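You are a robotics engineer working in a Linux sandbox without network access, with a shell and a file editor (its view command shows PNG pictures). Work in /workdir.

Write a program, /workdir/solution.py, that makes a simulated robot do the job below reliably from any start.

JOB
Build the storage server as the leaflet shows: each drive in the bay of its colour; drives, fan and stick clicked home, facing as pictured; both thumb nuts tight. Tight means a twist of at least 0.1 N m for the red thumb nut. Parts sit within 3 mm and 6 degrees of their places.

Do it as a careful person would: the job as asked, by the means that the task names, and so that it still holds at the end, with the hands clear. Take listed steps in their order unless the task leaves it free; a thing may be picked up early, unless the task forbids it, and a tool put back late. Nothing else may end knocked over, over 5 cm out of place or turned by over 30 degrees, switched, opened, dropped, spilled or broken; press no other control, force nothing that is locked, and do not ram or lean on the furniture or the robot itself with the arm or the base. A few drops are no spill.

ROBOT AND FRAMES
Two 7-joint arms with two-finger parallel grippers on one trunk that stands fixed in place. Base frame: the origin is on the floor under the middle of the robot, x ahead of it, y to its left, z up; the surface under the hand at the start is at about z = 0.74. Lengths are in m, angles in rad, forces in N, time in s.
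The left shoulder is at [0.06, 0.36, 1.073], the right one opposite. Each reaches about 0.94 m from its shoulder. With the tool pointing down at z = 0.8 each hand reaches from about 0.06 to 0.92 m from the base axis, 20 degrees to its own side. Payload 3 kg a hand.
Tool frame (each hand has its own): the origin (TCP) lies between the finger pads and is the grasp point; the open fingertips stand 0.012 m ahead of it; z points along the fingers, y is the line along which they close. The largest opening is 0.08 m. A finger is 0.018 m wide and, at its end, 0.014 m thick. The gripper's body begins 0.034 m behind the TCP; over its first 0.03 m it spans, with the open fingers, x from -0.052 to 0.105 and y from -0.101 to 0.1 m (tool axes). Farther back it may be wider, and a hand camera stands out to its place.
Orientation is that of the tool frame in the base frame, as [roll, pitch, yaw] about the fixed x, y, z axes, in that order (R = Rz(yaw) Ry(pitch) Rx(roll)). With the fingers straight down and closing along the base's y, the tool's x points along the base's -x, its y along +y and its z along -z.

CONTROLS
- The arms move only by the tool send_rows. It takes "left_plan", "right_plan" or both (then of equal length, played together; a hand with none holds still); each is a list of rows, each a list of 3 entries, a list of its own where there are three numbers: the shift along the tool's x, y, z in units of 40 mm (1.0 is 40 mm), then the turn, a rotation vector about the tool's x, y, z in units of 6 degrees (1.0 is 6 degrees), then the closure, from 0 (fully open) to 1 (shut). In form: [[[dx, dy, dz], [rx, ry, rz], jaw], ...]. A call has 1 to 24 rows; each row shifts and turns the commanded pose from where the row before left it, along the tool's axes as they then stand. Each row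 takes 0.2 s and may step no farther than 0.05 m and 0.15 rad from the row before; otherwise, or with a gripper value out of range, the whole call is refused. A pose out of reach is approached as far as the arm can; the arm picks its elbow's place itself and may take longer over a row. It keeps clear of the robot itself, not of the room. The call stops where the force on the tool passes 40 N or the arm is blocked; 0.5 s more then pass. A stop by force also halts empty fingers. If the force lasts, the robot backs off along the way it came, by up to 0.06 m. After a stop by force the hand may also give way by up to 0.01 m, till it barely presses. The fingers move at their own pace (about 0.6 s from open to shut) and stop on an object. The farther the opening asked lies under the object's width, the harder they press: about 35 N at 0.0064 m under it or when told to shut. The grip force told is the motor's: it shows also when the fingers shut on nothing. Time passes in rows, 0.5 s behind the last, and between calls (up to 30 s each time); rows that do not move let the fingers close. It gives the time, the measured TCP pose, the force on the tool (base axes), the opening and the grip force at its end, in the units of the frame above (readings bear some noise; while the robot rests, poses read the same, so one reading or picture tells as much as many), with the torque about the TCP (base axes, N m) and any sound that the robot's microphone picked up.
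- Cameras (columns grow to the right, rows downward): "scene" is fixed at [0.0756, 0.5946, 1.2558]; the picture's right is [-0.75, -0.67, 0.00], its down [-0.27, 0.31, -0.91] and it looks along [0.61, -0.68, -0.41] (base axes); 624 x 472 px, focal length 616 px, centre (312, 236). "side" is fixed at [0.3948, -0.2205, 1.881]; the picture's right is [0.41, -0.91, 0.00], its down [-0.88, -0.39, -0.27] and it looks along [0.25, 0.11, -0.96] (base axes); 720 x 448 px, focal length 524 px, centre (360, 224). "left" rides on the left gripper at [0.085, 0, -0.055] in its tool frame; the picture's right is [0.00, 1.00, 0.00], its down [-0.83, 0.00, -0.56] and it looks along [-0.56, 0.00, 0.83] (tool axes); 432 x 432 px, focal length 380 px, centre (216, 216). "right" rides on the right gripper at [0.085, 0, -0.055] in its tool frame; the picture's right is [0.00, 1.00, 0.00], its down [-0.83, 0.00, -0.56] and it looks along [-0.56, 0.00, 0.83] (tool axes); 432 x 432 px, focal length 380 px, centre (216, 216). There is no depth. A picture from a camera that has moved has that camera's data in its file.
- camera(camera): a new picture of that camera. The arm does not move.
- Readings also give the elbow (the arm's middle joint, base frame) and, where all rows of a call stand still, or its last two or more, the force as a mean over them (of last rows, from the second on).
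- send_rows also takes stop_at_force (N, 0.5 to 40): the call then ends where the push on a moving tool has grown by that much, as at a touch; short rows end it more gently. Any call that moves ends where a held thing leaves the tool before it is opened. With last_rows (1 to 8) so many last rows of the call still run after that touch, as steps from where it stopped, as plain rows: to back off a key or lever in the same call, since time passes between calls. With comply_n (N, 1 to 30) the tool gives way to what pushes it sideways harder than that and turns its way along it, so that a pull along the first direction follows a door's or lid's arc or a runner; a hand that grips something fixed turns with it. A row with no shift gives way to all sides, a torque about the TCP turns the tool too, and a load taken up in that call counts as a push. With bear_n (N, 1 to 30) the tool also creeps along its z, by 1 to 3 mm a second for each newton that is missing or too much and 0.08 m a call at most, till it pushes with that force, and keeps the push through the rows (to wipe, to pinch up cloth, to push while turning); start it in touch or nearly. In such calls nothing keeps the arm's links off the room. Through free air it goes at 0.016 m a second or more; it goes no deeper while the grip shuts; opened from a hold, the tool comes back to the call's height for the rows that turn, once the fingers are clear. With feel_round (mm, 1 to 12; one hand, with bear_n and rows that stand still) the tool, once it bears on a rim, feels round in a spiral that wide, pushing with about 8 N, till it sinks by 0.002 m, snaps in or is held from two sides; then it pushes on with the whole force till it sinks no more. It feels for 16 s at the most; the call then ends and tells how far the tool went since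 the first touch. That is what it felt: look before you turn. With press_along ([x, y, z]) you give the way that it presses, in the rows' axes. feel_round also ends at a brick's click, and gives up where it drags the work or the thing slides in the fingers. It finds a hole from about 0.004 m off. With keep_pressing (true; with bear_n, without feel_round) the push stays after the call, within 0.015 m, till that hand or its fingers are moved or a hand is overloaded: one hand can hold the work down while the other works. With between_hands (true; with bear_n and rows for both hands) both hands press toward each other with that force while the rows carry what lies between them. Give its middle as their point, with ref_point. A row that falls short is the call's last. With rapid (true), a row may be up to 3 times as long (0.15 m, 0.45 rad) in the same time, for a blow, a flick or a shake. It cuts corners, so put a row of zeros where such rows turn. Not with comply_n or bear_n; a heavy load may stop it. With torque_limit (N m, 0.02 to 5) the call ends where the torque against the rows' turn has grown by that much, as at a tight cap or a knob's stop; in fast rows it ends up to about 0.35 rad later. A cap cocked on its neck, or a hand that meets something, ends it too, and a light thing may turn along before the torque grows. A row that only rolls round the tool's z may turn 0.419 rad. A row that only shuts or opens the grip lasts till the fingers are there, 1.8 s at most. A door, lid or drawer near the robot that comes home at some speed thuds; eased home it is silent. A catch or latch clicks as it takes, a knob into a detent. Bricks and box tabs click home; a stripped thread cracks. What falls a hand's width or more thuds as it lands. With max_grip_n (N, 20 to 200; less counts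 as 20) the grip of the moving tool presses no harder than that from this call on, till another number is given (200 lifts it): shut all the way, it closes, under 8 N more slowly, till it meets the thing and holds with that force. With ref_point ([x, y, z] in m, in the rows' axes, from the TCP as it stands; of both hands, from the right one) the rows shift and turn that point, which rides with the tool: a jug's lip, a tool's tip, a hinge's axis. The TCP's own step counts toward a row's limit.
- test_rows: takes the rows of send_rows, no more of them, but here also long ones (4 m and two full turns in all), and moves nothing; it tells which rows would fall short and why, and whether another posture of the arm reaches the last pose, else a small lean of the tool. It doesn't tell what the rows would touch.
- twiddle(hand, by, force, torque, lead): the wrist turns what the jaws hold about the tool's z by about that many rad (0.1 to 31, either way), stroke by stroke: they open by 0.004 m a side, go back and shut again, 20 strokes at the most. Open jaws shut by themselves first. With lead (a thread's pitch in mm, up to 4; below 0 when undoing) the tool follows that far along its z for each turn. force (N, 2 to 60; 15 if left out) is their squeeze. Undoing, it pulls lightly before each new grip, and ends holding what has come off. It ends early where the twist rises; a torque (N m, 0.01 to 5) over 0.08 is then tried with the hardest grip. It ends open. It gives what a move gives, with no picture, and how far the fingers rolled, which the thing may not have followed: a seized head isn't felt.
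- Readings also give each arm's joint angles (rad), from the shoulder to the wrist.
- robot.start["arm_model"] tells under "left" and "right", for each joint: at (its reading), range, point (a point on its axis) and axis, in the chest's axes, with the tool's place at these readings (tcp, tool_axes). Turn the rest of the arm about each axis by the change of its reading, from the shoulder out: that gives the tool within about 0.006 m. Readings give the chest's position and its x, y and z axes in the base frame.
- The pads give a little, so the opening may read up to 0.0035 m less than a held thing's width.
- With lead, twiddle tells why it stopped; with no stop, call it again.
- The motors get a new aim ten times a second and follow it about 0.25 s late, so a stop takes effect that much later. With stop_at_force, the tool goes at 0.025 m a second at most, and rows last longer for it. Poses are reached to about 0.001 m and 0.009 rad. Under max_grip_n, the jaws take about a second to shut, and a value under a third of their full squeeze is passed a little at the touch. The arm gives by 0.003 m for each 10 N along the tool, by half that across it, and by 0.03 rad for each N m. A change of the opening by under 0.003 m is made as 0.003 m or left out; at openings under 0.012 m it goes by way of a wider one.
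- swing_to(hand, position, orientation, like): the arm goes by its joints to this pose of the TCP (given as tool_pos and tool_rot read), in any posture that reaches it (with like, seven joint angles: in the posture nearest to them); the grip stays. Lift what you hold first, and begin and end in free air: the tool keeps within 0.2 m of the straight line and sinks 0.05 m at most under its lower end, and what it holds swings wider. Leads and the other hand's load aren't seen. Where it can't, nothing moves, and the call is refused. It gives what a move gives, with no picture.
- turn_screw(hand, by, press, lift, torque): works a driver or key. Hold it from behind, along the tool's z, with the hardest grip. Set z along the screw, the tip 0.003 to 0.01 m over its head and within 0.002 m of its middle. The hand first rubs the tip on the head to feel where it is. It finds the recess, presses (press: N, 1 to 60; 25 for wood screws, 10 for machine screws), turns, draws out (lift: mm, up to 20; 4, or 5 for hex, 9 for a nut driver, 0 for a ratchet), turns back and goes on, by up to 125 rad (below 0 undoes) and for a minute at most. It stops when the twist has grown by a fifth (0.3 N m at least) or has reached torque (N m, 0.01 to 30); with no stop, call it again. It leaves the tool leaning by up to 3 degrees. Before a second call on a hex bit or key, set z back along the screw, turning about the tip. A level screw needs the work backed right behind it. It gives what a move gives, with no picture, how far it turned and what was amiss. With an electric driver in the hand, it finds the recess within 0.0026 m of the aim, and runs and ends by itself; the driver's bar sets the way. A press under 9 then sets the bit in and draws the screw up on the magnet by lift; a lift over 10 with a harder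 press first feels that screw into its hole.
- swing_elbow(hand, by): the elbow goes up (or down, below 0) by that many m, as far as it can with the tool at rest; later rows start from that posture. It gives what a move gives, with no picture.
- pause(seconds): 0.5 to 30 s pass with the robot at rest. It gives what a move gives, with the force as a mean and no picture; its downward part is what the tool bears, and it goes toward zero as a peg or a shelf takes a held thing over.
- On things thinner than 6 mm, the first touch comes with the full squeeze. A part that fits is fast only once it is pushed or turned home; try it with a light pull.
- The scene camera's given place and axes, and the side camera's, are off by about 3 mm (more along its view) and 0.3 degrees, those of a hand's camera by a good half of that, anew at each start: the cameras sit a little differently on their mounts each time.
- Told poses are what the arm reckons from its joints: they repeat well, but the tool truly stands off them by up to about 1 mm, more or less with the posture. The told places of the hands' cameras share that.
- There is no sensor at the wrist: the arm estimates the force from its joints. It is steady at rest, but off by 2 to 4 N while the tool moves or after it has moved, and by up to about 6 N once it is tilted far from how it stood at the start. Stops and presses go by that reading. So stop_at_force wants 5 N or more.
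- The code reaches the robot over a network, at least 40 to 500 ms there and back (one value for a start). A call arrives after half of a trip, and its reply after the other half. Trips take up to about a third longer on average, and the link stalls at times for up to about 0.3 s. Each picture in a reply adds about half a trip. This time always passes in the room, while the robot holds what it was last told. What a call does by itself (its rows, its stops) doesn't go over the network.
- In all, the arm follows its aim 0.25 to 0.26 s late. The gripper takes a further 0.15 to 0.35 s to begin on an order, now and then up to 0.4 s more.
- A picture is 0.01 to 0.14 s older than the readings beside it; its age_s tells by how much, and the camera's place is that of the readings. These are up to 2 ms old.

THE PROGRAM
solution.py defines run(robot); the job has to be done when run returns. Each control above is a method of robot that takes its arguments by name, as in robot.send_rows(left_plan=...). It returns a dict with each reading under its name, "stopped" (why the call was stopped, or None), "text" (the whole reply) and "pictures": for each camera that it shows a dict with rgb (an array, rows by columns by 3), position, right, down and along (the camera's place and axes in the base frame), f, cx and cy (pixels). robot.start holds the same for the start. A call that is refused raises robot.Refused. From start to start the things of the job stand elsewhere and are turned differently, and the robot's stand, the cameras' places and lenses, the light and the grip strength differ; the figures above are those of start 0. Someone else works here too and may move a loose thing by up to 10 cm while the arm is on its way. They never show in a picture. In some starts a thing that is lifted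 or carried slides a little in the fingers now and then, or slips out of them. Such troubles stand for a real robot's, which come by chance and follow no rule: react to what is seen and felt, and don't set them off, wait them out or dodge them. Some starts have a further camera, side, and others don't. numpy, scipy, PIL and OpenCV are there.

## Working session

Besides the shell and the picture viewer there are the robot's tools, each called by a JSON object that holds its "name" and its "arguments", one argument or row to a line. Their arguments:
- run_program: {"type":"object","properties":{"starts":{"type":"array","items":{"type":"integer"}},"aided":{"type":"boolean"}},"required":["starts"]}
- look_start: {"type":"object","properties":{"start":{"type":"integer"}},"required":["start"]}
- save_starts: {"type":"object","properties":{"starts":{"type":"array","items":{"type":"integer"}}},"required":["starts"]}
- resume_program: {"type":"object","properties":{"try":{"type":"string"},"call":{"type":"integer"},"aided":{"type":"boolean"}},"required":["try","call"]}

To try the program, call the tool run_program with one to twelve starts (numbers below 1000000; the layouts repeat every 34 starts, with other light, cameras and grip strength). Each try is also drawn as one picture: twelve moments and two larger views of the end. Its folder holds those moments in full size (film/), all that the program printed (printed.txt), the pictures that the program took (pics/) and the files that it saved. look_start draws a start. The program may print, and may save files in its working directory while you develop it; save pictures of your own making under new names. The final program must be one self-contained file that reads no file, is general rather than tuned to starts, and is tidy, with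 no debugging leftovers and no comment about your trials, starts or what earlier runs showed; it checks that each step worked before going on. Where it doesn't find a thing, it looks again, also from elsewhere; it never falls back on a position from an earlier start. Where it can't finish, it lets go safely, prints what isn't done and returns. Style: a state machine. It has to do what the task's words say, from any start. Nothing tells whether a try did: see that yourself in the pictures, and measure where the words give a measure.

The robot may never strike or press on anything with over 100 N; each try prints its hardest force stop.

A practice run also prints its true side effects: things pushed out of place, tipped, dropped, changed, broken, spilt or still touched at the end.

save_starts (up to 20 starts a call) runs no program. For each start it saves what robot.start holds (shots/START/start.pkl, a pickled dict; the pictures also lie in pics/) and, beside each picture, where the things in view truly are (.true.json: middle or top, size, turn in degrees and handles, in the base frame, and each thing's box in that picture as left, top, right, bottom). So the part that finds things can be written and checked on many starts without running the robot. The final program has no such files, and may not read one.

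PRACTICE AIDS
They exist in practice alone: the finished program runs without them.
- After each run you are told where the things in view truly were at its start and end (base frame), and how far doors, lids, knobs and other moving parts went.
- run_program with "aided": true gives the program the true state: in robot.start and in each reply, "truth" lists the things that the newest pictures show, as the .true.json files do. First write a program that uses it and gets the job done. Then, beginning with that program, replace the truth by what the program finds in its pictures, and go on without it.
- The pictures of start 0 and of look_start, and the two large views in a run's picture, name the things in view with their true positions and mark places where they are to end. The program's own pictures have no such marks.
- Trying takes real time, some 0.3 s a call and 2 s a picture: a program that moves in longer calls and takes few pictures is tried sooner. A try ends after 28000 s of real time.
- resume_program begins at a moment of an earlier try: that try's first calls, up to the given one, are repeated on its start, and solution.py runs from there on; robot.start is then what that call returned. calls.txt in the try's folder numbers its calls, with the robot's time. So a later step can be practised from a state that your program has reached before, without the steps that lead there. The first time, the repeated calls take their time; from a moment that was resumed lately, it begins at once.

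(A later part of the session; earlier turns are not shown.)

```bash
cd /workdir && cat src/f_plan.py
```

```text
# ---------------------------------------------------------------- planning

SAFE_Z = BENCH_Z + 0.175
LIFT = 12 * MM
Hold = namedtuple("Hold", "cost arm grip")
Route = namedtuple("Route", "cost poses")
Carry = namedtuple("Carry", "cost first second meeting goal final", defaults=[False])


def above(pose, boxes, height=SAFE_Z):
    """The pose, lifted until the boxes that ride with it are above this height."""
    return raised(pose, max(height - lowest(boxes.at(pose)), 0))


def joining(arm, corners):
    """Poses that lead the arm from corner to corner."""
    return [pose for a, b in zip(corners, corners[1:]) if max(apart(a, b)) > 1e-4 for pose in arm.chain.between(a, b, 0.03)]


def held(thing):
    """The hold that a hand has on the thing."""
    return Hold(0.0, thing.carrier, Grip(inverse(thing.local), thing.carrier.width))


def cheapest(choices):
    return sorted(choices, key=lambda choice: choice.cost)


def grid(xs, ys):
    return np.stack([*np.meshgrid(xs, ys, indexing="ij"), np.zeros((len(xs), len(ys)))], -1)


def relief(boxes, points, side):
    """The heights of the boxes' tops (side 1) or undersides (side -1) over a grid on the floor."""
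    eye = points.mean((0, 1)) + 200 * side * UP
    return eye[2] * (1 - boxes.hit(eye, points.reshape(-1, 3) - eye)).reshape(points.shape[:2])


def cheapest_walk(points, tolls, first, last):
    """The cheapest walk from cell to cell through a stack of grids, as its cost and the points on it."""
    steps = np.array([step for step in itertools.product((0, 1), (-1, 0, 1), (-1, 0, 1)) if any(step)])
    shape, points, tolls = tolls.shape, points.reshape(tolls.size, -1), tolls.ravel()
    neighbours = np.argwhere(np.ones(shape))[:, None] + steps
    inside = ((neighbours >= 0) & (neighbours < shape)).all(2)
    i, j = np.nonzero(inside)[0], np.ravel_multi_index(neighbours[inside].T, shape)
    lengths = np.linalg.norm(points[i] - points[j], axis=1) + 0.1 * MM
    first, last = (np.ravel_multi_index(cell, shape) for cell in (first, last))
    costs, before = dijkstra(csr_matrix((lengths * (tolls[i] + tolls[j]), (i, j))), indices=first, return_predecessors=True)
    walk = [last]
    while walk[-1] != first:
        walk.append(before[walk[-1]])
    return costs[last], points[walk[::-1]]


class Planner:
    """Chooses hands, grips, places and paths that are in reach and touch nothing."""

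    def __init__(self, world):
        self.world = world
        self.meetings = {}

    def riding(self, arm):
        """Boxes round the hand and its load, in the tool frame."""
        load = self.world.load(arm)
        return Boxes.joined([arm.hand(), *([load.shape.solid.at(load.local)] if load else [])])

    def room(self, arm, poses):
        """The least gap that the arm leaves on its way through these poses; below 0 if it can't go there."""
        joints, strain = arm.chain.solve(poses)
        if not np.isfinite(strain).all():
            return -1.0
        world, riding = self.world, self.riding(arm)
        obstacles = Boxes.joined([world.solids(world.load(arm)), world.other(arm).body()])
        return min(Boxes.joined([riding.at(pose), links]).gap(obstacles) for pose, links in zip(poses, arm.chain.links(joints)))

    def route(self, arm, goal):
        """Poses that lead to the goal over the tops of the things, if there is a way."""
        riding, routes = self.riding(arm), []
        for height, pull in ((0, 0), (0.04, 0), (0.04, 0.08), (0.12, 0.08), (0.12, 0.2)):
            ends = [above(end, riding, SAFE_Z + height) for end in (arm.pose, goal)]
            ends = [shift(*pull * unit((arm.chain.points[0] - end[:3, 3]) * [1, 1, 0])) @ end for end in ends]
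            poses = joining(arm, [arm.pose, *ends, goal]) or [goal]
            routes.append((self.room(arm, poses), poses))
            if routes[-1][0] > 15 * MM:
                break
        gap, poses = max(routes, key=lambda route: route[0])
        return poses if gap > 3 * MM else None

    def clearances(self, thing, hold, xs, ys, turns):
        """For each way that the tool is turned, the heights over a grid at which the hand and the thing, even if it slid, clear all else."""
        offsets, load = np.arange(-50, 51) * 5 * MM, thing.shape.solid.at(inverse(hold.grip.pose))
        load = load.grown(0.06 * np.linalg.norm(load.corners(), axis=2).max() - 2 * MM)
        wide = grid(*(np.arange(axis[0] + offsets[0], axis[-1] + offsets[-1] + MM, 5 * MM) for axis in (xs, ys)))
        tops = np.maximum(relief(self.world.solids(thing).grown(4 * MM), wide, 1), BENCH_Z)
        windows = np.lib.stride_tricks.sliding_window_view(tops, (len(offsets),) * 2)[::2, ::2]
        for pose in turns:
            sunk = load.at(raised(pose, -0.15 * np.ptp(load.at(pose).corners()[..., 2])))
            wrist = Boxes(place(pose, WRIST), np.eye(3), [0.11, 0.11, 0.05])
            riding = Boxes.joined([hold.arm.hand(hold.grip.width).at(pose), wrist, load.at(pose), sunk])
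            undersides = relief(riding.grown(7 * MM), grid(offsets, offsets), -1)
            yield (windows[..., undersides < 0.2] - undersides[undersides < 0.2]).max(2)

    def low_route(self, thing, hold, start, goal):
        """The way from over the start to over the goal on which a fall would do the least harm: low, in reach and far from the bench's edge."""
        chain, scale = hold.arm.chain, np.repeat([1, 0.12], 3)
        a, b = chain.split(start), chain.split(goal)
        turns = np.linspace(a, b, int(chain.turning(start, goal) / 0.3) + 2) * (scale < 1)
        away = np.rint((a - b)[:2] / 0.01).astype(int)
        corner = np.minimum(away, 0) - 15
        xs, ys = (b[k] + 0.01 * (corner[k] + np.arange(abs(away[k]) + 31)) for k in (0, 1))
        cells = grid(xs, ys)
        points = np.concatenate([cells, 0 * cells], 2) + turns[:, None, None]
        heights = np.array(list(self.clearances(thing, hold, xs, ys, map(chain.merge, np.linspace(turns[0], turns[-1], 2 * len(turns) - 1)))))
        points[..., 2] = maximum_filter1d(heights, 3, axis=0)[::2]
        ends = (0, *away - corner), (len(turns) - 1, *-corner)
        for layer, i, j in ends:
            points[layer, i, j, 2] = points[layer, i - 1:i + 2, j - 1:j + 2, 2].min()
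        falls = points[..., 2] - points[..., 2].min() + 0.02
        scatter = 0.01 + 0.3 * thing.shape.solid.half.max() + 0.25 * falls
        to_edge = place(inverse(self.world.bench.pose), cells)[..., 1]
        to_limit = 0.84 - np.linalg.norm((cells - chain.points[0])[..., :2], axis=2)
        tolls = 1.5 * falls + np.exp(-np.maximum(to_edge, 0) / scatter) + np.exp(-to_limit / 0.03)
        cost, walk = cheapest_walk(points * scale, tolls, *ends)
        walk[0, :2], walk[-1, 2] = a[:2], max(walk[-1, 2], b[2])
        walk = np.r_[walk, walk[-1:]]
        heights = np.minimum(np.maximum.accumulate(np.r_[a[2], walk[:, 2]])[1:], np.maximum.accumulate(np.r_[b[2], walk[::-1, 2]])[:0:-1])
        walk = np.repeat(walk, 2, axis=0)[1:-1]
        walk[:, 2] = np.repeat(np.maximum(heights[1:], heights[:-1]), 2)
        lengths = np.r_[0, np.cumsum(np.linalg.norm(np.diff(walk, axis=0), axis=1))]
        marks = np.linspace(0, lengths[-1], int(lengths[-1] / 0.012) + 2)
        rows = np.transpose([np.interp(marks, lengths, column) for column in walk.T]) / scale
        return Route(cost, [chain.merge(row) for row in rows])

    def holds(self, thing, pose, holds, keep_out=Boxes(), gone=()):
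        """Those holds that work on the thing at this pose, coming from above, with their costs added."""
        obstacles, usable = Boxes.joined([self.world.solids(thing, *gone), keep_out]), []
        for arm in self.world.arms:
            own = [hold for hold in holds if hold.arm is arm and (pose @ hold.grip.approach)[2, 2] < -0.6]
            if not own:
                continue
            tools, ups = [pose @ hold.grip.approach for hold in own], [hold.grip.way_out(pose) for hold in own]
            over = SAFE_Z - lowest(thing.shape.solid.at(pose))
            joints, strains = arm.chain.solve(tools + [raised(tool, over, up) for tool, up in zip(tools, ups)])
            wrists = arm.chain.wrist_gaps(joints[:len(own)], obstacles)
            for hold, tool, up, wrist, strain in zip(own, tools, ups, wrists, strains.reshape(2, -1).max(0) + 4 * np.exp(-wrists / 0.012)):
                if np.isfinite(strain) and wrist > 0:
                    hand = arm.hand(hold.grip.release).at(tool)
                    gap = Boxes.joined(hand.at(shift(*out * up)) for out in (0, 0.02, 0.045, 0.07, 0.1, 0.13)).gap(obstacles)
                    if gap > (-1.5 if thing.fallen else 0.5) * MM:
                        usable.append(hold._replace(cost=hold.cost + strain + np.exp(-gap / (4 * MM)) + 3 * max(-tool[2, 0], 0)))
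        return cheapest(usable)

    def every_hold(self, grips):
        return [Hold(grip.cost, arm, grip) for arm in self.world.arms for grip in grips]

    def grasps(self, thing, pose=None, keep_out=Boxes()):
        """The holds by which the thing can be taken where it is, or at this pose."""
        return self.holds(thing, thing.pose if pose is None else pose, self.every_hold(thing.grips + thing.rescues * thing.fallen), keep_out)

    def meeting(self, thing, giver, taker):
        """A pose of the thing in the air at which one hand can take it from the other, if there is one."""
        a, b = giver.grip.pose, taker.grip.pose
        if a[:3, 2] @ b[:3, 2] > 0.7:
            return None
        taking = Boxes.joined(taker.arm.hand(taker.grip.width + 12 * MM).at(b @ shift(z=-back)) for back in (0, 0.03, 0.06))
        if taking.gap(giver.arm.hand(giver.grip.release).at(a)) < 4 * MM:
            return None
        down, across = unit(a[:3, 2] + b[:3, 2]), unit(a[:3, 2] - b[:3, 2]) * giver.arm.chain.sign
        level = frame(rotation=[np.cross(down, across), across, -down]) @ shift(*-(a[:3, 3] + b[:3, 3]) / 2)
        poses = [shift(x, 0, SAFE_Z + 0.13) @ turn(z=yaw * DEG) @ turn(y=pitch * DEG) @ level
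                 for x in (0.5, 0.59, 0.68) for yaw in (0, 25, -25) for pitch in (0, -20, 20)]
        (joints_a, strain_a), (joints_b, strain_b) = (hold.arm.chain.solve([pose @ hold.grip.pose for pose in poses]) for hold in (giver, taker))
        strain = strain_a + strain_b + 4 * np.maximum(0.6 - np.minimum(joints_a, joints_b)[:, 5], 0)
        best = np.argmin(strain + 10 * (strain > 1.5) - 3 * np.array(poses)[:, 0, 3])
        if strain[best] < 1.5:
            if giver.arm.chain.links(joints_a[[best]])[0].gap(taker.arm.chain.links(joints_b[[best]])[0]) > 0.03:
                return poses[best]
        return None

    def ends(self, thing, goals, holds, fits=None):
        """Those holds that work at one of the goals, each with its goal."""
        holds = [hold for hold in holds if not hold.grip.snug and not hold.grip.roll and (fits is None or fits(hold.grip))]
        return [(hold, goal) for goal in goals for hold in self.holds(thing, goal, holds)]

    def handover(self, thing, givers, ends):
        """The cheapest carry from one of the givers to one of the ends by way of the other hand."""
        pairs = [Carry(giver.cost + taker.cost + 1, giver, taker, None, goal)
                 for giver in givers for taker, goal in ends if giver.arm is not taker.arm]
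        for carry in cheapest(pairs):
            key = carry.first.arm, carry.first.grip, carry.second.grip
            if key not in self.meetings:
                self.meetings[key] = self.meeting(thing, carry.first, carry.second)
            if self.meetings[key] is not None:
                return carry._replace(meeting=self.meetings[key])
        return None

    def direct(self, thing, starts, goals, fits=None):
        """The cheapest carry from one of these holds to one of the goals in the same grip."""
        aligned = {Grip(start.grip.pose, start.grip.width): start for start in starts}
        ends = self.ends(thing, goals, [start._replace(grip=grip) for grip, start in aligned.items()], fits)
        carries = [Carry(hold.cost + 0.3 * hold.arm.chain.turning(thing.pose @ hold.grip.pose, goal @ hold.grip.pose),
                         aligned[hold.grip], None, None, goal) for hold, goal in ends]
        return next(iter(cheapest(carries)), None)

    def carry(self, thing, starts, goals, fits, keep_out):
        """The best way to a goal, or else to a free place on the bench from which the thing can go on. None if there is none."""
        every = self.every_hold(thing.grips)
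        if all(start.grip.snug for start in starts):
            return self.unwedging(thing, starts, every)
        starts = [start for start in starts if not start.grip.snug]
        ends = self.ends(thing, goals, every, fits)

        def finish(holds):
            return self.direct(thing, holds, goals, fits) or self.handover(thing, holds, ends)

        carry = goals and finish(starts)
        if carry:
            return carry._replace(final=True)
        if thing in self.world.nuts:
            upright = any(start.grip.pose[2, 2] < -0.75 for start in starts) or thing.pose[2, 2] > 0.9
            return (self.parking if upright else self.righting)(thing, starts, keep_out)
        stances = [[thing.upright], [thing.upright @ spin for spin in thing.alike if spin[2, 2] < 0.5]] if thing.stands else []
        if thing.fallen:
            stances.append([rest @ spin for rest in thing.rests if rest[2, 2] < 0.5 for spin in thing.alike[:2]])
        for rests, passed in itertools.product(stances, (False, True)):
            carries = []
            for spot in itertools.islice(self.free_spots(thing, keep_out), 24):
                for yaw, rest in itertools.product(FACING + np.arange(4) * np.pi / 2, rests):
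                    pose = shift(*spot[:2]) @ turn(z=yaw) @ rest
                    there = self.handover(thing, starts, self.ends(thing, [pose], every)) if passed else self.direct(thing, starts, [pose])
                    onward = there and self.grasps(thing, pose, keep_out.grown(0.02))
                    onward = onward and (finish(onward) if goals else onward[0])
                    if onward:
                        carries.append(there._replace(cost=there.cost + onward.cost))
                if len(carries) > 5:
                    break
            if carries:
                return cheapest(carries)[0]
        return self.righting(thing, starts, keep_out) if thing.poise and thing.fallen else None

    def parking(self, nut, starts, keep_out):
        """Carries a nut, low if it can, to a place from which it can be taken straight up when its turn comes."""
        starts = [start for start in starts if start.grip.pose[2, 2] < -0.6][:6]
        straight, carries = [hold for hold in self.every_hold(nut.grips) if hold.grip.straight], []
        for spot in itertools.islice(self.free_spots(nut, keep_out), 30):
            pose = shift(*spot[:2]) @ nut.upright
            onward = self.holds(nut, pose, straight, keep_out.grown(0.02), self.world.before_nuts)
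            carry = onward and self.direct(nut, starts, [pose @ spin for spin in ANY_TURN[::2]])
            if carry:
                route = self.low_route(nut, carry.first, *(raised(end @ carry.first.grip.pose, LIFT) for end in (nut.pose, carry.goal)))
                unreachable = not np.isfinite(carry.first.arm.chain.solve(route.poses)[1]).all()
                carries.append(carry._replace(cost=carry.cost + onward[0].cost + 25 * route.cost + 20 * unreachable))
            if len(carries) > 5:
                break
        return next(iter(cheapest(carries)), None)

    def righting(self, thing, starts, keep_out):
        """Sets a thing down in a free place, with the hand leaning so that it tips the best way, or else the least."""
        trials = [(start, turn(y=tilt * DEG) @ DOWN @ inverse(start.grip.pose)) for start in starts for tilt in (-27, -15, 0, 15, 27, 45, 51)]
        poise = thing.poise or (lambda pose: np.abs(pose[2, :3]).max())
        spots = list(itertools.islice(self.free_spots(thing, keep_out), 5))
        for start, pose in sorted(trials, key=lambda trial: 0.01 * trial[0].cost - poise(trial[1]))[:40]:
            hand = start.arm.hand(start.grip.release).at(pose @ start.grip.pose)
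            pose = shift(*-thing.shape.middle(pose)[:2, 3], BENCH_Z - min(lowest(thing.shape.solid.at(pose)), lowest(hand) - MM)) @ pose
            for spot in spots:
                carry = self.direct(thing, [start], [shift(*spot[:2]) @ turn(z=yaw * DEG) @ pose for yaw in range(0, 360, 30)])
                if carry:
                    return carry
        return None

    def unwedging(self, thing, starts, holds):
        """A snug grip can't let go by itself: the other hand takes the thing out of it with a deep grip, best from its top."""
        deep = [hold._replace(cost=hold.cost + hold.grip.pose[2, 2]) for hold in holds
                if not hold.grip.snug and thing.shape.solid.distance([hold.grip.pose[:3, 3]])[0] == 0]
        return self.handover(thing, starts, [(hold, None) for hold in deep])

    def haul(self, thing, workable):
        """A hold with the shut fingertips on the thing's top, and a free shift: the shortest to where it can be taken, else the most promising."""
        world, solid = self.world, thing.solid
        if not thing.fallen and thing not in (world.fan, world.lid, *world.nuts):
            raise Trouble(f"no way to take the {thing.name} from its rack")
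        x, y = thing.shape.middle(thing.pose)[:2, 3]
        top = inverse(thing.pose) @ shift(x, y, relief(solid, grid([x], [y]), 1).item())
        tips = [Grip(top @ turn(z=yaw * DEG) @ turn(y=tilt * DEG) @ shift(-9 * MM * np.sign(tilt), 0, FINGERTIP) @ DOWN, 0, abs(tilt) / 40,
                     along_fingers=True)
                for yaw in range(0, 360, 20) for tilt in (-24, -12, 0, 12, 22, 32, 42, 50)]
        tips = self.holds(thing, thing.pose, self.every_hold(tips))
        obstacles, solid = world.solids(thing, world.bench), solid.at(shift(z=0 if square(thing.pose) else 0.012))
        taller, options = solid.at(shift(z=0.01)), []
        for distance, angle in itertools.product(np.arange(0.04, 0.25, 0.04), np.arange(0, 360, 30) * DEG) if tips else ():
            way = distance * np.array([np.cos(angle), np.sin(angle), 0])
            goal = shift(*way) @ thing.pose
            swept = Boxes.joined(solid.at(shift(*way * part)) for part in np.linspace(0.2, 1, 9))
            edge = place(inverse(world.bench.pose), solid.at(shift(*way)).corners())
            on_bench = edge[..., 1].min() > 0 and np.abs(edge[..., 0]).max() < BENCH_HALF_WIDTH * MM
            if on_bench and swept.gap(obstacles) > min(solid.gap(obstacles) - 2 * MM, 8 * MM):
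                holds = self.holds(thing, goal, self.holds(thing, shift(*way / 2) @ thing.pose, tips))
                if holds and workable(self.grasps(thing, goal)):
                    return holds[0], way
                room = min(taller.at(shift(*way)).gap(obstacles), 0.05) - max(goal[0, 3] - 0.72, 0)
                options += [(room - 0.05 * distance, hold, way) for hold in holds[:1]]
        if not options or not thing.fallen:
            raise Trouble(f"no way to take the {thing.name}")
        return max(options, key=lambda option: option[0])[1:]

    def stranded(self, server):
        """The loose nuts that no hand could well reach past the finished server."""
        return [nut for nut in self.world.nuts if nut.carrier is None
                and not self.holds(nut, nut.pose, self.every_hold(nut.grips), server.grown(0.02), self.world.before_nuts)]

    def free_spots(self, thing, keep_out):
        """Places on the bench with room round them, the near and roomy ones first."""
        world = self.world
        rests = thing.rests if thing.fallen else [thing.upright]
        radius = max(np.linalg.norm(thing.shape.solid.at(rest).corners()[..., :2], axis=2).max() for rest in rests)
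        margin = min(radius, 0.03)
        width = BENCH_HALF_WIDTH * MM - radius - 0.03
        grid = itertools.product(np.arange(-width, width, 0.02), np.arange(radius + margin, 0.36, 0.02), [2 * MM])
        spots = place(world.bench.pose, list(grid))
        room = Boxes.joined([world.solids(thing, world.bench), keep_out.grown(0.02)]).distance(spots) - radius
        spots, room = spots[room > margin / 2], room[room > margin / 2]
        way = np.linalg.norm(spots - thing.pose[:3, 3], axis=1)
        far = np.maximum(spots[:, 0] - 0.72, 0)
        cramped = far + np.maximum(0.1 - place(inverse(world.bench.pose), spots)[:, 1], 0) + np.maximum(0.06 - keep_out.distance(spots) / 2, 0)
        spots = spots[np.argsort(way - 4 * np.minimum(room, 2 * margin) + 2 * far + 8 * thing.fallen * cramped)]
        while len(spots):
            yield spots[0]
            spots = spots[np.linalg.norm(spots - spots[0], axis=1) > 0.06]

    def stand(self):
        """Where the chassis is worked on: facing the robot, at the bench's near edge, midway between the racks."""
        world = self.world
        ends = np.sort([[pick(place(inverse(world.bench.pose), rack.solid.corners())[..., 0]) for pick in (np.min, np.max)]
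                        for rack in (world.rack, world.panel_rack)], axis=None)
        return world.bench.pose @ shift(ends[1:3].mean(), 0.105)

    def slide_paths(self):
        """Ways to slide the chassis to its stand, as poses."""
        start, stand = self.world.chassis.pose, self.stand()
        a, b = np.r_[start[:2, 3], heading(start)], np.r_[stand[:2, 3], 0]
        short = wrapped(heading(stand) - a[2])
        for angle in [short] + [short - np.sign(short) * 2 * np.pi] * int(abs(short) > 2.5):
            b[2] = a[2] + angle
            spots = [a[:2]] + [b[:2] + (x, y) for x in (0, 0.03, 0.06, 0.09) for y in (0, -0.015, 0.015)]
            for corners in [[a, b]] + [[a, np.r_[spot, a[2]], np.r_[spot, b[2]], b] for spot in spots]:
                steps = [step for p, q in zip(corners, corners[1:])
                         for step in np.linspace(p, q, int(np.linalg.norm((q - p) * [1, 1, 0.15]) / 0.008) + 2)[1:]]
                yield [start] + [shift(x, y, start[2, 3]) @ turn(z=yaw) for x, y, yaw in steps]

    def slide_path(self):
        """The way with the least in it: its poses, the loose things to move aside, and the room it sweeps."""
        world, ways = self.world, []
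        for poses in self.slide_paths():
            swept = Boxes.joined(CHASSIS_BASE.at(pose) for pose in poses)
            blockers, cost = [], 0.002 * len(poses)
            for thing in world.known([world.bench, world.chassis]):
                gap = swept.gap(thing.solid)
                crowded = thing in (world.fan, *world.nuts) and CHASSIS_BASE.at(poses[-1]).gap(thing.solid) < 0.025
                if thing.carrier is None and (crowded or gap < min(8 * MM, CHASSIS_BASE.at(poses[0]).gap(thing.solid) - 2 * MM)):
                    blockers.append(thing)
                    cost += 1 if thing in world.nuts else 3 if thing in (world.fan, world.lid) else 100
                cost += 0.2 * np.exp(-max(gap, 0) / 0.01)
            ways.append((cost, poses, blockers, swept))
        cost, *way = min(ways, key=lambda way: way[0])
        if cost > 100:
            raise Trouble("the chassis has no free way to its stand")
        return way

    def slide_hold(self, poses):
        """The hold that takes the chassis farthest along its way, and the poses that far."""
        chassis, tries = self.world.chassis, []
        obstacles = self.world.solids(chassis)
        for hold in self.holds(chassis, poses[0], self.every_hold(chassis.grips)):
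            chain, hand = hold.arm.chain, hold.arm.hand(FULL_OPENING)
            tools = [pose @ hold.grip.pose for pose in poses]
            strain = chain.solve(tools)[1]
            strain[1:][np.abs(np.diff([chain.split(tool)[5] for tool in tools])) > 1] = np.inf
            count = len(list(itertools.takewhile(lambda k: strain[k] < 1.6 and hand.at(tools[k]).gap(obstacles) > 4 * MM, range(len(tools)))))
            if count > 1:
                tries.append((-min(count, 8) if hold.grip.width < 0.01 else -count, hold.cost + strain[:count].max(), hold))
        if not tries:
            raise Trouble("the chassis is out of reach")
        count, _, hold = min(tries, key=lambda entry: (entry[2].grip.width < 0.01, *entry[:2]))
        return hold, poses[:-count]

    def entry(self, thing, goal):
        """How far over the goal the thing is still clear of everything."""
        obstacles = self.world.solids(thing)
        lifts = np.arange(0, 0.18, 2 * MM)
        return next((lift for lift in lifts if thing.shape.solid.at(raised(goal, lift)).gap(obstacles) > 4 * MM), lifts[-1])
```

```bash
cd /workdir && cat src/e_world.py; cat src/z_dev.py
```

```text
# ---------------------------------------------------------------- how the things lie and are held

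def loose(width):
    """The least opening that frees a thing of this width."""
    return min(max(width + 4 * MM, 13 * MM), FULL_OPENING)


class Grip:
    """The tool's pose in a thing's frame, with the width between the jaws.

    To reach farther the hand may come rolled; the thing then swings into line as it is lifted.
    To get into a corner it may come and go along its fingers."""

    def __init__(self, pose, width, cost=0.0, roll=0.0, along_fingers=False):
        self.pose, self.width, self.cost, self.roll, self.along_fingers = pose, width, cost, roll, along_fingers
        self.approach = pose @ turn(x=roll)
        self.snug = width > FULL_OPENING - MM
        self.straight = pose[2, 2] < -np.cos(4 * DEG)
        self.release = loose(width + 0.03 * abs(roll)) if width else 0.0

    def way_out(self, pose):
        """The way up from a thing in this pose: along the fingers, or the steepest one along the gripped faces."""
        _, closing, fingers = (pose @ self.pose)[:3, :3].T
        return -fingers if self.along_fingers else unit(UP - closing[2] * closing)


def pinches(points, closing, approach, width, tilts, cost=0.0, rolls=(0,)):
    """Grips at points in mm. They close along one direction and come along another, tilted about the first."""
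    grips = []
    for point, tilt, roll, sign in itertools.product(points, tilts, rolls, (1, -1)):
        y = sign * np.array(closing, float)
        z = place(turn(*np.multiply(closing, tilt * DEG)), approach)
        grips.append(Grip(frame(np.multiply(point, MM), np.transpose([np.cross(y, z), y, z])), width * MM, cost + abs(tilt) / 40, roll * DEG))
    return grips


def rim_pinches(closing, half, heights, inset, width):
    """Grips on the faces of an upright plate, all round its rim."""
    along, (low, high) = np.cross(UP, closing), heights
    sides = [(side * along, [side * (half - inset) * along + z * UP for z in np.linspace(low + 10, high - 10, 4)]) for side in (1, -1)]
    ends = [(way, [side * (half - 10) * along + z * UP for side in (-1, 0, 1)]) for way, z in ((UP, high - inset), (-UP, low + inset))]
    return [grip for outward, points in sides + ends for grip in pinches(points, closing, -outward, width, TILTS, 1)]


def flat_pinches(width, thickness, heights, tilts=(0, 15, -15, 30, -30)):
    """Grips across a plate that lies on either face, with the fingertips just over what it lies on."""
    return [grip for side, z, tilt in itertools.product((1, -1), heights, tilts)
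            for grip in pinches([(side * (0.9 - thickness / 2 + 12 * np.cos(tilt * DEG) + 9.3 * abs(np.sin(tilt * DEG))), 0, z)], Y, -side * X, width, [tilt])]


def lying(shape, up):
    """The pose at the base's axis in which the thing rests on the bench with this direction of its own upward."""
    side = np.cross(up, UP)
    tipped = turn(*(side * np.pi / 2 if side.any() else [np.pi * (up[2] < 0), 0, 0]))
    corners = shape.solid.at(tipped).corners().reshape(-1, 3)
    middle = (corners.min(0) + corners.max(0)) / 2
    return shift(-middle[0], -middle[1], BENCH_Z - corners[:, 2].min()) @ tipped


PLATE = 4 * MM
FACING = -90 * DEG
HALF_TURN = [np.eye(4), turn(z=np.pi)]
ANY_TURN = [turn(z=k * 15 * DEG) for k in range(24)]
FAN_TURNS = [shift(z=0.04) @ turn(x=k * np.pi / 2) @ shift(z=-0.04) for k in range(4)]
NUT_FLIP = shift(z=0.015) @ turn(x=np.pi)
TILTS = (0, 15, -15, 30, -30, 45, -45)


class Thing:
    """A thing on the bench. Its pose is kept relative to its carrier: a hand, the chassis or nothing.

    Its rescues are further grips, for when it has fallen. A small thing has a poise, which tells how it tips when let go."""

    def __init__(self, name, shape, rests=(), yaws=(), alike=(np.eye(4),), grips=(), rescues=(), turns=(np.eye(4),), presses=(),
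                 sure=0.6, stands=True, poise=None):
        self.name, self.shape, self.yaws, self.alike = name, shape, yaws, alike
        self.presses, self.sure, self.stands, self.poise = presses, sure, stands, poise
        self.rests = [lying(shape, up) for up in rests]
        self.upright = lying(shape, UP)
        self.grips, self.rescues = ([Grip(spin @ grip.pose, grip.width, grip.cost, grip.roll) for grip in group if self.takes(grip) for spin in turns]
                                    for group in (grips, rescues))
        if poise:
            self.rescues = [Grip(grip.pose, grip.width, grip.cost + 0.5, along_fingers=True) for grip in self.grips + self.rescues]
        self.carrier, self.local, self.play = None, turn(z=FACING), np.zeros(3)
        self.origin = self.seat = None
        self.lost, self.fallen = True, False

    def takes(self, grip):
        """Whether the hand is clear of the thing itself in this grip."""
        solid = self.shape.solid.at(inverse(grip.approach))
        return PALM.gap(solid) > 3 * MM and finger_boxes(max(grip.release, grip.width + 4 * MM)).gap(solid) > MM

    @property
    def pose(self):
        return self.local if self.carrier is None else self.carrier.pose @ self.local

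    @property
    def solid(self):
        return self.shape.solid.at(self.pose)

    def put(self, pose, carrier=None):
        self.carrier, self.lost = carrier, False
        self.local = pose if carrier is None else inverse(carrier.pose) @ pose


def make_fixtures():
    quarters = FACING + np.arange(4) * np.pi / 2
    return [Thing("bench", bench_shape(), yaws=FACING + np.arange(-6, 6.1, 0.5) * DEG),
            Thing("leaflet", leaflet_shape(), yaws=FACING + np.arange(-25, 26) * DEG, sure=0.4),
            Thing("rack", rack_shape(), yaws=quarters, sure=0.55),
            Thing("panel rack", panel_rack_shape(), yaws=quarters[:2], alike=HALF_TURN)]


def make_chassis():
    bays = [grip for x in BAYS.values() for z, tilts in ((58, [0]), (60, TILTS[1:3]), (61, TILTS[3:5]))
            for grip in pinches([(x, 0, z)], Y, -UP, 77.2, tilts, abs(x) / 60)]
    chassis = Thing("chassis", chassis_shape(), [UP], grips=bays, sure=0.55)
    chassis.grips += pinches([(FAN_X + 14.4, y, 45) for y in (-28, 28)], X, -UP, 3, TILTS[1:5])
    return chassis


def make_drive(colour):
    across = flat_pinches(70, 15, (22, 40, 62, 86), TILTS) + pinches([(0, 0, 22)], Y, UP, 70, TILTS, 1)
    return Thing(f"{colour} drive", drive_shape(colour), [UP, X, -X, Y, -Y], sure=0.52,
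                 grips=pinches([(0, 0, 86)], Y, -UP, 70, TILTS), rescues=across + rim_pinches(X, 35, (10, 100), 8, 15),
                 presses=pinches([(0, 0, 112)], Y, -UP, 0, TILTS[:5]))


def make_fan():
    edges = [grip for side in (1, -1) for x, tilts in ((10.5, [0]), (12, TILTS[1:3]), (14, TILTS[3:5]))
             for z in (40, 31, 49)[:3 if any(tilts) else 1] for grip in pinches([(side * x, 0, z)], Y, -side * X, 80, tilts, abs(z - 40) / 20)]
    deep = pinches([(0, 0, 68)], X, -UP, 25, TILTS[:3]) + pinches([(0, 0, 74)], X, -UP, 25, [0], 0.5)
    shallow = [grip for y in (26, -26) for z, tilts in ((84, [0]), (86, TILTS[1:3])) for grip in pinches([(0, y, z)], X, -UP, 25, tilts, 0.3)]
    return Thing("fan", fan_shape(), [X, UP, -X], alike=FAN_TURNS, sure=0.65,
                 grips=edges + deep + shallow, turns=FAN_TURNS,
                 presses=pinches([(0, 0, 92)], Y, -UP, 0, [0]) + pinches([(0, 0, 95)], X, -UP, 0, TILTS[1:5]))


def make_filter():
    return Thing("dust filter", filter_shape(), [UP, X], alike=HALF_TURN, sure=0.45, stands=False,
                 grips=pinches([(0, 24, 90), (0, -24, 90)], X, -UP, 6, TILTS),
                 rescues=flat_pinches(80, 6, (20, 40)) + rim_pinches(X, 40, (0, 96), 3, 6),
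                 presses=pinches([(0, 0, 108)], X, -UP, 0, [0]) + pinches([(0, 0, 108)], Y, -UP, 0, [0]))


def make_panel():
    return Thing("side panel", panel_shape(), [Y], alike=HALF_TURN, sure=0.3, stands=False,
                 grips=pinches([(72, 0, 96), (-72, 0, 96)], Y, -UP, 3, TILTS[:5]),
                 presses=pinches([(0, 0, 114)], Y, -UP, 0, [0]))


def make_lid():
    tilts = (*TILTS[:5], 38, -38)
    return Thing("lid", lid_shape(Shape("grey")), [UP], yaws=np.arange(0, 180, 3) * DEG, alike=HALF_TURN, sure=0.55,
                 grips=pinches([(0, 0, 22)], Y, -UP, 16, tilts) + pinches([(22, 0, 22), (-22, 0, 22)], Y, -UP, 16, tilts, 1)
                 + pinches([(x, 0, 26) for x in (-22, 0, 22)], Y, -UP, 16, tilts, 3, rolls=(14, -14)))


def make_nut():
    upright = [grip for z, tilt in ((13.5, 0), (15.7, 15), (16.2, 23), (16.7, 30), (16.7, 36))
               for grip in pinches([(0, 0, z)], Y, -UP, 17.6, {tilt, -tilt})]
    slanted = [grip for side in (1, -1) for z, tilts in ((15.7, (45, 63)), (7.5, [90]), (-0.7, (135, 153)))
               for grip in pinches([(side * 7.6, 0, z)], Y, -UP, 17.6, np.multiply(side, tilts), 1.5)]
    by_its_ends = [grip for side in (1, -1) for grip in pinches([(side * 7.5, 0, 7.5)], UP, -side * X, 15, [0], 3)]
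    return Thing("thumb nut", nut_shape(), [UP, X, -UP], alike=ANY_TURN, sure=0.65, poise=nut_poise,
                 grips=upright + slanted, rescues=by_its_ends + pinches([(0, 0, -0.7)], Y, UP, 17.6, TILTS[:3], 5), turns=ANY_TURN[:12])


def nut_poise(pose):
    """Let go in this pose, a nut tips upright (1), onto its side (0), onto its cap (-1) or any way (-2)."""
    up = pose[2, 2]
    return up if up > 0.85 or abs(up) < 0.4 or up < -0.95 else -2


def make_stick():
    flat = [grip for side in (1, -1) for grip in pinches([(0, side * 11.6, 35)], X, -UP, 18, (-side * 45, -side * 50), 1)]
    quarter, endwise = turn(z=np.pi / 2), shift(z=0.021) @ turn(x=np.pi / 2)
    lying_grips = [(quarter, 18, 9, 27), (np.eye(4), 9, 18, 27), (quarter @ endwise, 42, 9, 0), (endwise, 42, 18, 0)]
    return Thing("boot stick", stick_shape(), [UP, Y, X], alike=HALF_TURN, sure=0.25, stands=False, poise=stick_poise,
                 grips=pinches([(0, 0, 35)], X, -UP, 18, (0, 15, -15, 33, -33, 45, -45)) + flat,
                 rescues=[Grip(way @ grip.pose, grip.width, grip.cost) for way, width, thickness, z in lying_grips
                          for grip in flat_pinches(width, thickness, [z], (0, 15, -15, 25, -25, 45, -45))],
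                 presses=pinches([(0, 1, 57)], X, -UP, 0, [33]) + pinches([(0, -1, 57)], X, -UP, 0, [-33]))


def stick_poise(pose):
    """Let go in this pose, the stick tips flat (1), stays on its edge (0) or goes any way (-2)."""
    flat = abs(pose[2, 1])
    return flat if abs(pose[2, 2]) < 0.2 and not 0.2 < flat < 0.7 else -2


# ---------------------------------------------------------------- what is known of the bench

FAIR_SHARE = 0.2


class World:
    """Both arms and all things, kept up to date from the hands' cameras."""

    def __init__(self, link):
        self.link = link
        self.arms = [Arm(link, side) for side in SIDES]
        self.bench, self.leaflet, self.rack, self.panel_rack = self.fixtures = make_fixtures()
        self.chassis, self.fan, self.filter, self.lid, self.stick = make_chassis(), make_fan(), make_filter(), make_lid(), make_stick()
        self.drives = [make_drive(colour) for colour in BAYS]
        self.panels, self.nuts = [make_panel(), make_panel()], [make_nut(), make_nut()]
        self.things = [self.bench, self.leaflet, self.chassis, self.lid, self.panel_rack, *self.drives, self.filter, self.stick,
                       self.rack, *self.panels, self.fan, *self.nuts]
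        self.before_nuts = [*self.drives, self.fan, self.filter, *self.panels, self.lid]
        self.parts = [*self.before_nuts, *self.nuts, self.stick]

    def other(self, arm):
        return self.arms[arm is self.arms[0]]

    def load(self, arm):
        return next((thing for thing in self.things if thing.carrier is arm), None)

    def known(self, without):
        return [thing for thing in self.things if not thing.lost and thing not in without]

    def solids(self, *without):
        return Boxes.joined(thing.solid for thing in self.known(without))

    def opaques(self, *without):
        beyond = [] if self.bench.lost or self.bench in without else [BEYOND_BENCH.at(self.bench.pose)]
        return Boxes.joined(beyond + [thing.shape.opaque.at(thing.pose) for thing in self.known(without)])

    def merge_lid(self):
        """From now on the lid, which hides most of the chassis, is seen as a part of it."""
        self.chassis.shape, self.lid.shape.opaque = server_shape(), Boxes()

    def picture(self, arm):
        picture = self.link.call("camera", camera=arm.side)["pictures"][arm.side]
        arm.exact = camera_pose(picture) @ inverse(CAMERA)
        if arm.camera_offset is None:
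            fingers = View(picture, CAMERA, Boxes())
            found, _ = fit(finger_shape(arm.gap), np.eye(4), [fingers], Boxes(), CAMERA, [1.5 * MM, 1.5 * MM, 3 * MM] + [0.01 * DEG] * 3)
            arm.camera_offset = shift(*-found[:3, 3])
        blockers = Boxes.joined([finger_boxes(arm.gap).grown(MM).at(arm.pose), self.other(arm).body()])
        return View(picture, arm.pose @ arm.camera_offset @ CAMERA, blockers)

    def guesses(self, thing, views, depths):
        """Groups of poses at which to look for the thing. The first is where it is expected; one that slipped may be back or home."""
        expected = thing.origin if thing.lost else thing.pose
        home = [self.chassis.pose @ thing.seat] if thing.lost and thing.seat is not None else []
        yield [] if expected is None else [self.supported(thing, expected), *home]
        taken = Boxes.joined(rival.solid for rival in self.known([thing, *self.fixtures])).grown(4 * MM)

        def vacant(poses):
            return [pose for pose in poses if taken.distance([thing.shape.middle(pose)[:3, 3]])[0] > 0]

        if thing in self.panels and not self.panel_rack.lost:
            yield vacant(self.panel_slots())
        levels = [0] + [top - BENCH_Z for _, top in self.plates(thing) if thing.fallen and top > BENCH_Z + 0.01]
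        for level, rest in itertools.product(levels, thing.rests if thing.shape.colour != "any" else ()):
            poses = colour_guesses(thing.shape, raised(rest, level), views, taken, depths)
            poses = vacant(self.supported(thing, pose) for pose in poses if abs(self.footing(thing, pose)) < 7 * MM)
            for spin in ANY_TURN[::2] if thing in self.nuts and abs(rest[2, 2]) < 0.5 else ANY_TURN[:1]:
                yield [thing.shape.middle(pose) @ spin @ inverse(thing.shape.middle(pose)) @ pose for pose in poses]
        if len(thing.yaws):
            yield vacant(outline_guesses(thing.shape, thing.yaws, views, depths))

    def panel_slots(self):
        return [self.panel_rack.pose @ shift(0, y * MM, PLATE) for y in PANEL_SLOTS]

    def plates(self, thing):
        """The flat parts on which this thing could lie, each with the height of its top."""
        bases = [base for base in self.known([thing]) if base in (self.rack, self.panel_rack, self.chassis, self.lid)]
        plates = [base.solid.part(0) for base in bases if thing not in (*self.fixtures, self.chassis)]
        return [(plate, plate.centre[0, 2] + plate.half[0, 2]) for plate in plates]

    def footing(self, thing, pose):
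        """How far the thing has to rise to rest on the bench or on the plates under it."""
        corners = thing.shape.solid.at(pose).corners().reshape(-1, 3)
        feet = corners + (corners.mean(0) - corners) * [0.3, 0.3, 0]
        floor = np.full(len(feet), BENCH_Z + PLATE * (self.rack.lost and thing in (*self.drives, self.filter, self.stick)))
        for plate, top in self.plates(thing):
            over = (plate.distance(feet * [1, 1, 0] + plate.centre * UP) == 0) & (feet[:, 2] > top - 7 * MM)
            floor = np.maximum(floor, top * over)
        return (floor - feet[:, 2]).max()

    def supported(self, thing, pose, views=()):
        """The pose, set on what is under it if it is nearly there: along the line of sight, or else upright."""
        if thing is self.bench:
            return raised(pose, BENCH_Z - pose[2, 3])
        rise = self.footing(thing, pose)
        way = unit(views[0].eye - thing.shape.middle(pose)[:3, 3]) if len(views) == 1 else UP
        return shift(*rise * way / max(way[2], 0.5)) @ pose if abs(rise) < 7 * MM and (square(pose) or not thing.fallen or thing in self.nuts) else pose

    def locate(self, thing, views):
        """Finds the thing in the pictures, where it was or anywhere else. Returns whether it did.

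        The first good match counts, or the best of all for a nut or a thing that has fallen."""
        if thing in self.panels and not thing.lost and self.chassis.solid.gap(thing.solid) < 0:
            return True
        others = self.opaques(thing)
        depths = [view.open_depth(others) for view in views]
        pose, mark = None, thing.sure
        for rank, guesses in enumerate(self.guesses(thing, views, depths)):
            match = best_fit(thing.shape, guesses, views, others, depths, rank == 0, thing.fallen)
            if match[1] > mark and (pose is None or thing.fallen or apart(match[0], pose)[0] < 0.025):
                pose, mark = match[0], match[1] + 0.03 * (rank == 0)
            if pose is not None and not thing.fallen and thing not in self.nuts:
                break
        if thing in self.parts and len(views) > (1 if thing.fallen else 4) and (pose is None or thing.fallen and not thing.poise):
            guesses = tumbled_guesses(thing.shape, views, depths, [(other.shape, other.pose) for other in self.known([thing])], others)
            match = best_fit(thing.shape, guesses, views, others, depths, False, True)
            if match[1] > mark + 0.02:
                pose, thing.fallen = match[0], True
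        if pose is None:
            thing.lost = True
            return False
        if thing is not self.chassis:
            pose = self.supported(thing, pose, views)
        if thing in self.panels and not self.panel_rack.lost:
            self.refine(self.panel_rack, views)
            pose = next((slot for slot in self.panel_slots() if apart(slot, pose)[0] < 0.025), pose)
        if thing in self.nuts:
            ends = sorted((pose, pose @ NUT_FLIP), key=lambda end: end[:3, 2] @ thing.pose[:3, 2] < -0.5)
            pose = max(ends, key=lambda end: hole_match(end, views, others))
            pose = pose @ turn(z=heading(inverse(pose) @ thing.pose))
        likes = sorted((pose @ spin for spin in thing.alike), key=lambda like: apart(like, thing.pose)[1])
        thing.put(max(likes, key=lambda like: blade_match(like, views, others)) if thing is self.fan else likes[0])
        return True

    def refine(self, thing, views, distance=1.5 * MM):
        """Corrects a resting thing's pose by a little. Returns the share of its edges that were found."""
        shape = thing.shape
        pose, share = fit(shape, self.supported(thing, thing.pose), views, self.opaques(thing), shape.middle(thing.pose), shape.doubt(distance))
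        if share > FAIR_SHARE:
            thing.put(pose if thing is self.chassis else self.supported(thing, pose, views))
        return share

    def gauge(self, thing, views):
        """Measures how a thing sits in the hand, as it was gripped or slid. Returns the share of its edges that were found."""
        arm, others = thing.carrier, self.opaques(thing)
        if thing in self.panels or all(others.hit(view.eye, thing.pose[None, :3, 3] - view.eye)[0] < 1 for view in views):
            return 0.0
        plays = [thing.play, (6 * MM, 6 * MM, 8 * DEG)]
        firm, slid = (fit(thing.shape, thing.pose, views, others, arm.pose, [x, 0.3 * MM, z, 0.3 * DEG, swivel, 0.4 * DEG]) for x, z, swivel in plays)
        pose, share = slid if slid[1] > max(firm[1] + 0.1, thing.sure) else firm
        thing.put(pose, arm)
        thing.play = np.minimum(thing.play, [0.3 * MM, 0.1 * MM, 0.3 * DEG])
        return share


# ================================================================ development hooks (not part of the final program)
import pickle, time, re, traceback
np.set_printoptions(precision=1, suppress=True, linewidth=200)
_log = None
_B = None
_n = [0]; _n0 = [0]; _t0 = time.time()
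def log(*a):
    _log.write(' '.join(map(str, a)) + '\n'); _log.flush()
def _p(T):
    return f"({T[0,3]*1000:.1f},{T[1,3]*1000:.1f},{(T[2,3]-BENCH_Z)*1000:.1f} h{heading(T)/DEG:.1f} l{np.arccos(np.clip(abs(T[2,2]),0,1))/DEG:.1f})"
def _d(A, B):
    s = untwist(inverse(A) @ B); return f"{s[:3]*1000}{s[3:]/DEG}"
_call = Link.call
def _c(self, control, **k):
    if _n[0] - _n0[0] > CAP or time.time() - _t0 > 7000: raise RuntimeError('development cap')
    r = _call(self, control, **k); _n[0] += 1
    side = k.get('hand') or k.get('camera') or ('left' if 'left_plan' in k else 'right')
    extra = ' | '.join(l for l in r['text'].split('\n') if l.strip() and 'mean force' not in l and 'stops so far' not in l and not re.match(r'(t|left_\w+|right_\w+|\w+ angles|chest \w+|truth|\w+ joints allow.*?):', l))
    if control != 'camera':
        opt = {a: b for a, b in k.items() if 'plan' not in a and a != 'hand'}
        n = len(k.get(side + '_plan', ()))
        P = np.array(r[side + '_tool_pos']) * 1000 - [0, 0, 740]
        log(f"   #{_n[0]} t{r['t']:.0f} {side[0]} {control if control!='send_rows' else n} {opt or ''} p{P} F{np.array(r[side+'_force'])} gap{r[side+'_finger_gap']*1000:.1f}/{r[side+'_finger_force']:.0f}", extra[:400])
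    else:
        self.pic = r['pictures'][side]
    if 'truth' in r: self.truth = r['truth']
    return r
Link.call = _c
_pic = World.picture
def _picture(self, arm):
    v = _pic(self, arm); v.n = _n[0]
    pickle.dump(dict(pic=self.link.pic, camera=v.camera, blockers=(v.blockers.centre, v.blockers.axes, v.blockers.half), tool=arm.pose, side=arm.side, gap=arm.gap,
                     things=[(t.name, t.pose, t.lost) for t in self.things], truth=getattr(self.link, 'truth', None)), open(f'v{_n[0]:03d}.pkl', 'wb'))
    log(f"   #{_n[0]} picture {arm.side}")
    return v
World.picture = _picture
_bf = best_fit
def best_fit(shape, guesses, *a, **k):
    p, m = _bf(shape, guesses, *a, **k); _marks.append(round(m, 2)); return p, m
_marks = []
def _wrap(name):
    f = getattr(World, name)
    def g(self, thing, views, *a, **k):
        before = thing.pose; _marks.clear(); t = time.time(); r = f(self, thing, views, *a, **k)
        log(f"      {name} {thing.name} {r if isinstance(r,bool) else round(r,2)} {_marks or ''} {_p(thing.pose)} d{_d(before, thing.pose) if apart(before,thing.pose)[0]<0.3 else ''} {time.time()-t:.1f}s")
        return r
    setattr(World, name, g)
for _name in ('locate', 'refine', 'gauge'): _wrap(_name)
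def _state(s):
    f = getattr(Build, s)
    def g(self):
        log(f"{s.upper()} {self.thing.name if self.thing and s not in ('choose','survey','slide') else ''}"); t = time.time()
        if STOP and STOP(self, s): return State.DONE
        if s == 'choose':
            pickle.dump(dict(things=[(t.local, t.lost, None if t.carrier is None else getattr(t.carrier, 'side', 'chassis')) for t in self.world.things],
                             fallen=[(t.fallen, t.origin) for t in self.world.things], done=[x.done for x in self.steps], aligned=self.aligned, arms=[(a.camera_offset, a.opening, a.width) for a in self.world.arms],
                             model=self.link.readings['arm_model'], readings={k: v for k, v in self.link.readings.items() if k not in ('pictures','truth')}, thing=self.thing and self.world.things.index(self.thing)), open(f's{_n[0]:03d}.pkl', 'wb'))
        try: r = f(self)
        except Trouble as e:
            log('TROUBLE', e); raise
        if s == 'choose' and r in (State.PICK, State.CARRY, State.HAND_OVER):
            c = self.plan
            log(f"   plan {self.thing.name} {'seat' if c.final else 'relay'} {c.first.arm.side} cost{c.first.cost:.2f} tool{_p(self.thing.pose@c.first.grip.pose)} goal{c.goal is not None and _p(c.goal)}", f"via {_p(c.meeting)} tool{_p(c.meeting@c.second.grip.pose)}" if c.second else '', f'{time.time()-t:.1f}s')
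        return r
    setattr(Build, s, g)
for _s in State:
    if hasattr(Build, _s.name.lower()): _state(_s.name.lower())
def run(robot):
    global _log, _B
    _log = open('log.txt', 'w'); t = time.time()
    saved = pickle.loads(RESUME) if RESUME else None
    if saved and 'arm_model' not in robot.start: robot.start['arm_model'] = saved['model']
    _B = b = Build(robot)
    if saved:
        _n0[0] = _n[0] = saved['n']; w = b.world
        for th, (local, lost, car) in zip(w.things, saved['things']):
            th.local, th.lost, th.carrier = local, lost, {None: None, 'chassis': w.chassis, 'left': w.arms[0], 'right': w.arms[1]}[car]
        for th, f in zip(w.things, saved.get('fallen', ())): th.fallen, th.origin = f
        for x, d in zip(b.steps, saved['done']): x.done = d
        if b.steps[8].done: w.merge_lid()
        for a, (o, op, wd) in zip(w.arms, saved['arms']): a.camera_offset, a.opening, a.width = o, op, wd
        b.aligned = saved['aligned']; b.thing = None if saved['thing'] is None else w.things[saved['thing']]
        _sv = Build.survey
        def once(self):
            Build.survey = _sv; return State.CHOOSE
        Build.survey = once
    try: b.run()
    except Exception:
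        log(traceback.format_exc()); print(traceback.format_exc()[-600:])
    log(f"END done={sum(x.done for x in b.steps)} real {time.time()-t:.0f}s cpu {time.process_time():.0f}s sim {b.link.readings['t']:.0f}s")
```

```bash
cd /workdir && cat L.sh; for s in 1098 1102 1104 1106 1108; do echo == $s; grep -n "TROUBLE\|END\|Error" runs/046_start$s/log.txt | cut -c1-150 | uniq -c -f1 | head -20; done; tail -25 runs/046_start1104/log.txt | cut -c1-200
```

```text
#!/bin/bash
# L.sh RUN LINEFROM LINETO [width]
sed -n "$2,$3p" runs/$1*/log.txt | sed "s/{'stop_at_force': \([0-9]*\)}/f\1/; s/stopped in row \([0-9]*\) ([a-z]* hand): the force on the tool ch[a-z]* by/STOP\1/; s/ as much as was asked.*got//; s/; the commanded pose is now the measured one//; s/, 'press_along': \[[^]]*\]//; s/ [0-9.]*s$//; s/|\? \?hardest press of base, trunk or arm so far: [0-9]* N//; s/  */ /g; s/\[ /[/g" | grep -v "picture [lr]" | cut -c1-${4:-170}
== 1098
      1 271:TROUBLE the fan slipped out
      1 576:TROUBLE the thumb nut slipped out
      3 616:TROUBLE the right hand met something on its way down
      2 714:TROUBLE the right hand did not arrive: no free way
      1 722:END done=9 real 1550s cpu 167s sim 1539s
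== 1102
      1 305:TROUBLE the fan is not home
      1 381:END done=4 real 750s cpu 84s sim 650s
== 1104
      1 465:TROUBLE the thumb nut slipped out
      1 524:ValueError: Non-positive determinant (left-handed or null coordinate frame) in rotation matrix 0: [[ 0.   0.   0. ]
      1 528:END done=10 real 1115s cpu 74s sim 998s
== 1106
      1 335:TROUBLE the fan is not home
      3 347:TROUBLE the right hand met something on its way down
      2 662:TROUBLE not found: thumb nut
      9 709:TROUBLE no way to take the thumb nut
      1 739:END done=10 real 1583s cpu 164s sim 1444s
== 1108
      1 456:TROUBLE the lid slipped out
     12 543:TROUBLE no way to take the thumb nut
      1 582:END done=10 real 1397s cpu 186s sim 1123s
           ~~~~~~~~~~~~~^^^^^^^^^^^^^^^^^^^^^^^^^^^^^^^^^^^^^^^^^^^^^^^^^^^^^^^^^
  File "solution.py", line 1549, in carry
    carry = goals and finish(starts)
                      ~~~~~~^^^^^^^^
  File "solution.py", line 1547, in finish
    return self.direct(thing, holds, goals, fits) or self.handover(thing, holds, ends)
                                                     ~~~~~~~~~~~~~^^^^^^^^^^^^^^^^^^^^
  File "solution.py", line 1525, in handover
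    self.meetings[key] = self.meeting(thing, carry.first, carry.second)
                         ~~~~~~~~~~~~^^^^^^^^^^^^^^^^^^^^^^^^^^^^^^^^^^
  File "solution.py", line 1505, in meeting
    (joints_a, strain_a), (joints_b, strain_b) = (hold.arm.chain.solve([pose @ hold.grip.pose for pose in poses]) for hold in (giver, taker))
    ^^^^^^^^^^^^^^^^^^^^^^^^^^^^^^^^^^^^^^^^^^
  File "solution.py", line 1505, in <genexpr>
    (joints_a, strain_a), (joints_b, strain_b) = (hold.arm.chain.solve([pose @ hold.grip.pose for pose in poses]) for hold in (giver, taker))
                                                  ~~~~~~~~~~~~~~~~~~~~^^^^^^^^^^^^^^^^^^^^^^^^^^^^^^^^^^^^^^^^^^^
  File "solution.py", line 247, in solve
    0.2 * Rotation.from_matrix(goals[:, :3, :3] @ tools[:, :3, :3].transpose(0, 2, 1)).as_rotvec()]
          ~~~~~~~~~~~~~~~~~~~~^^^^^^^^^^^^^^^^^^^^^^^^^^^^^^^^^^^^^^^^^^^^^^^^^^^^^^^^
  File "scipy/spatial/transform/_rotation.pyx", line 1143, in scipy.spatial.transform._rotation.Rotation.from_matrix
ValueError: Non-positive determinant (left-handed or null coordinate frame) in rotation matrix 0: [[ 0.   0.   0. ]
 [-0.1  0.   1. ]
 [ 0.   0.   0. ]].

END done=10 real 1115s cpu 74s sim 998s
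```

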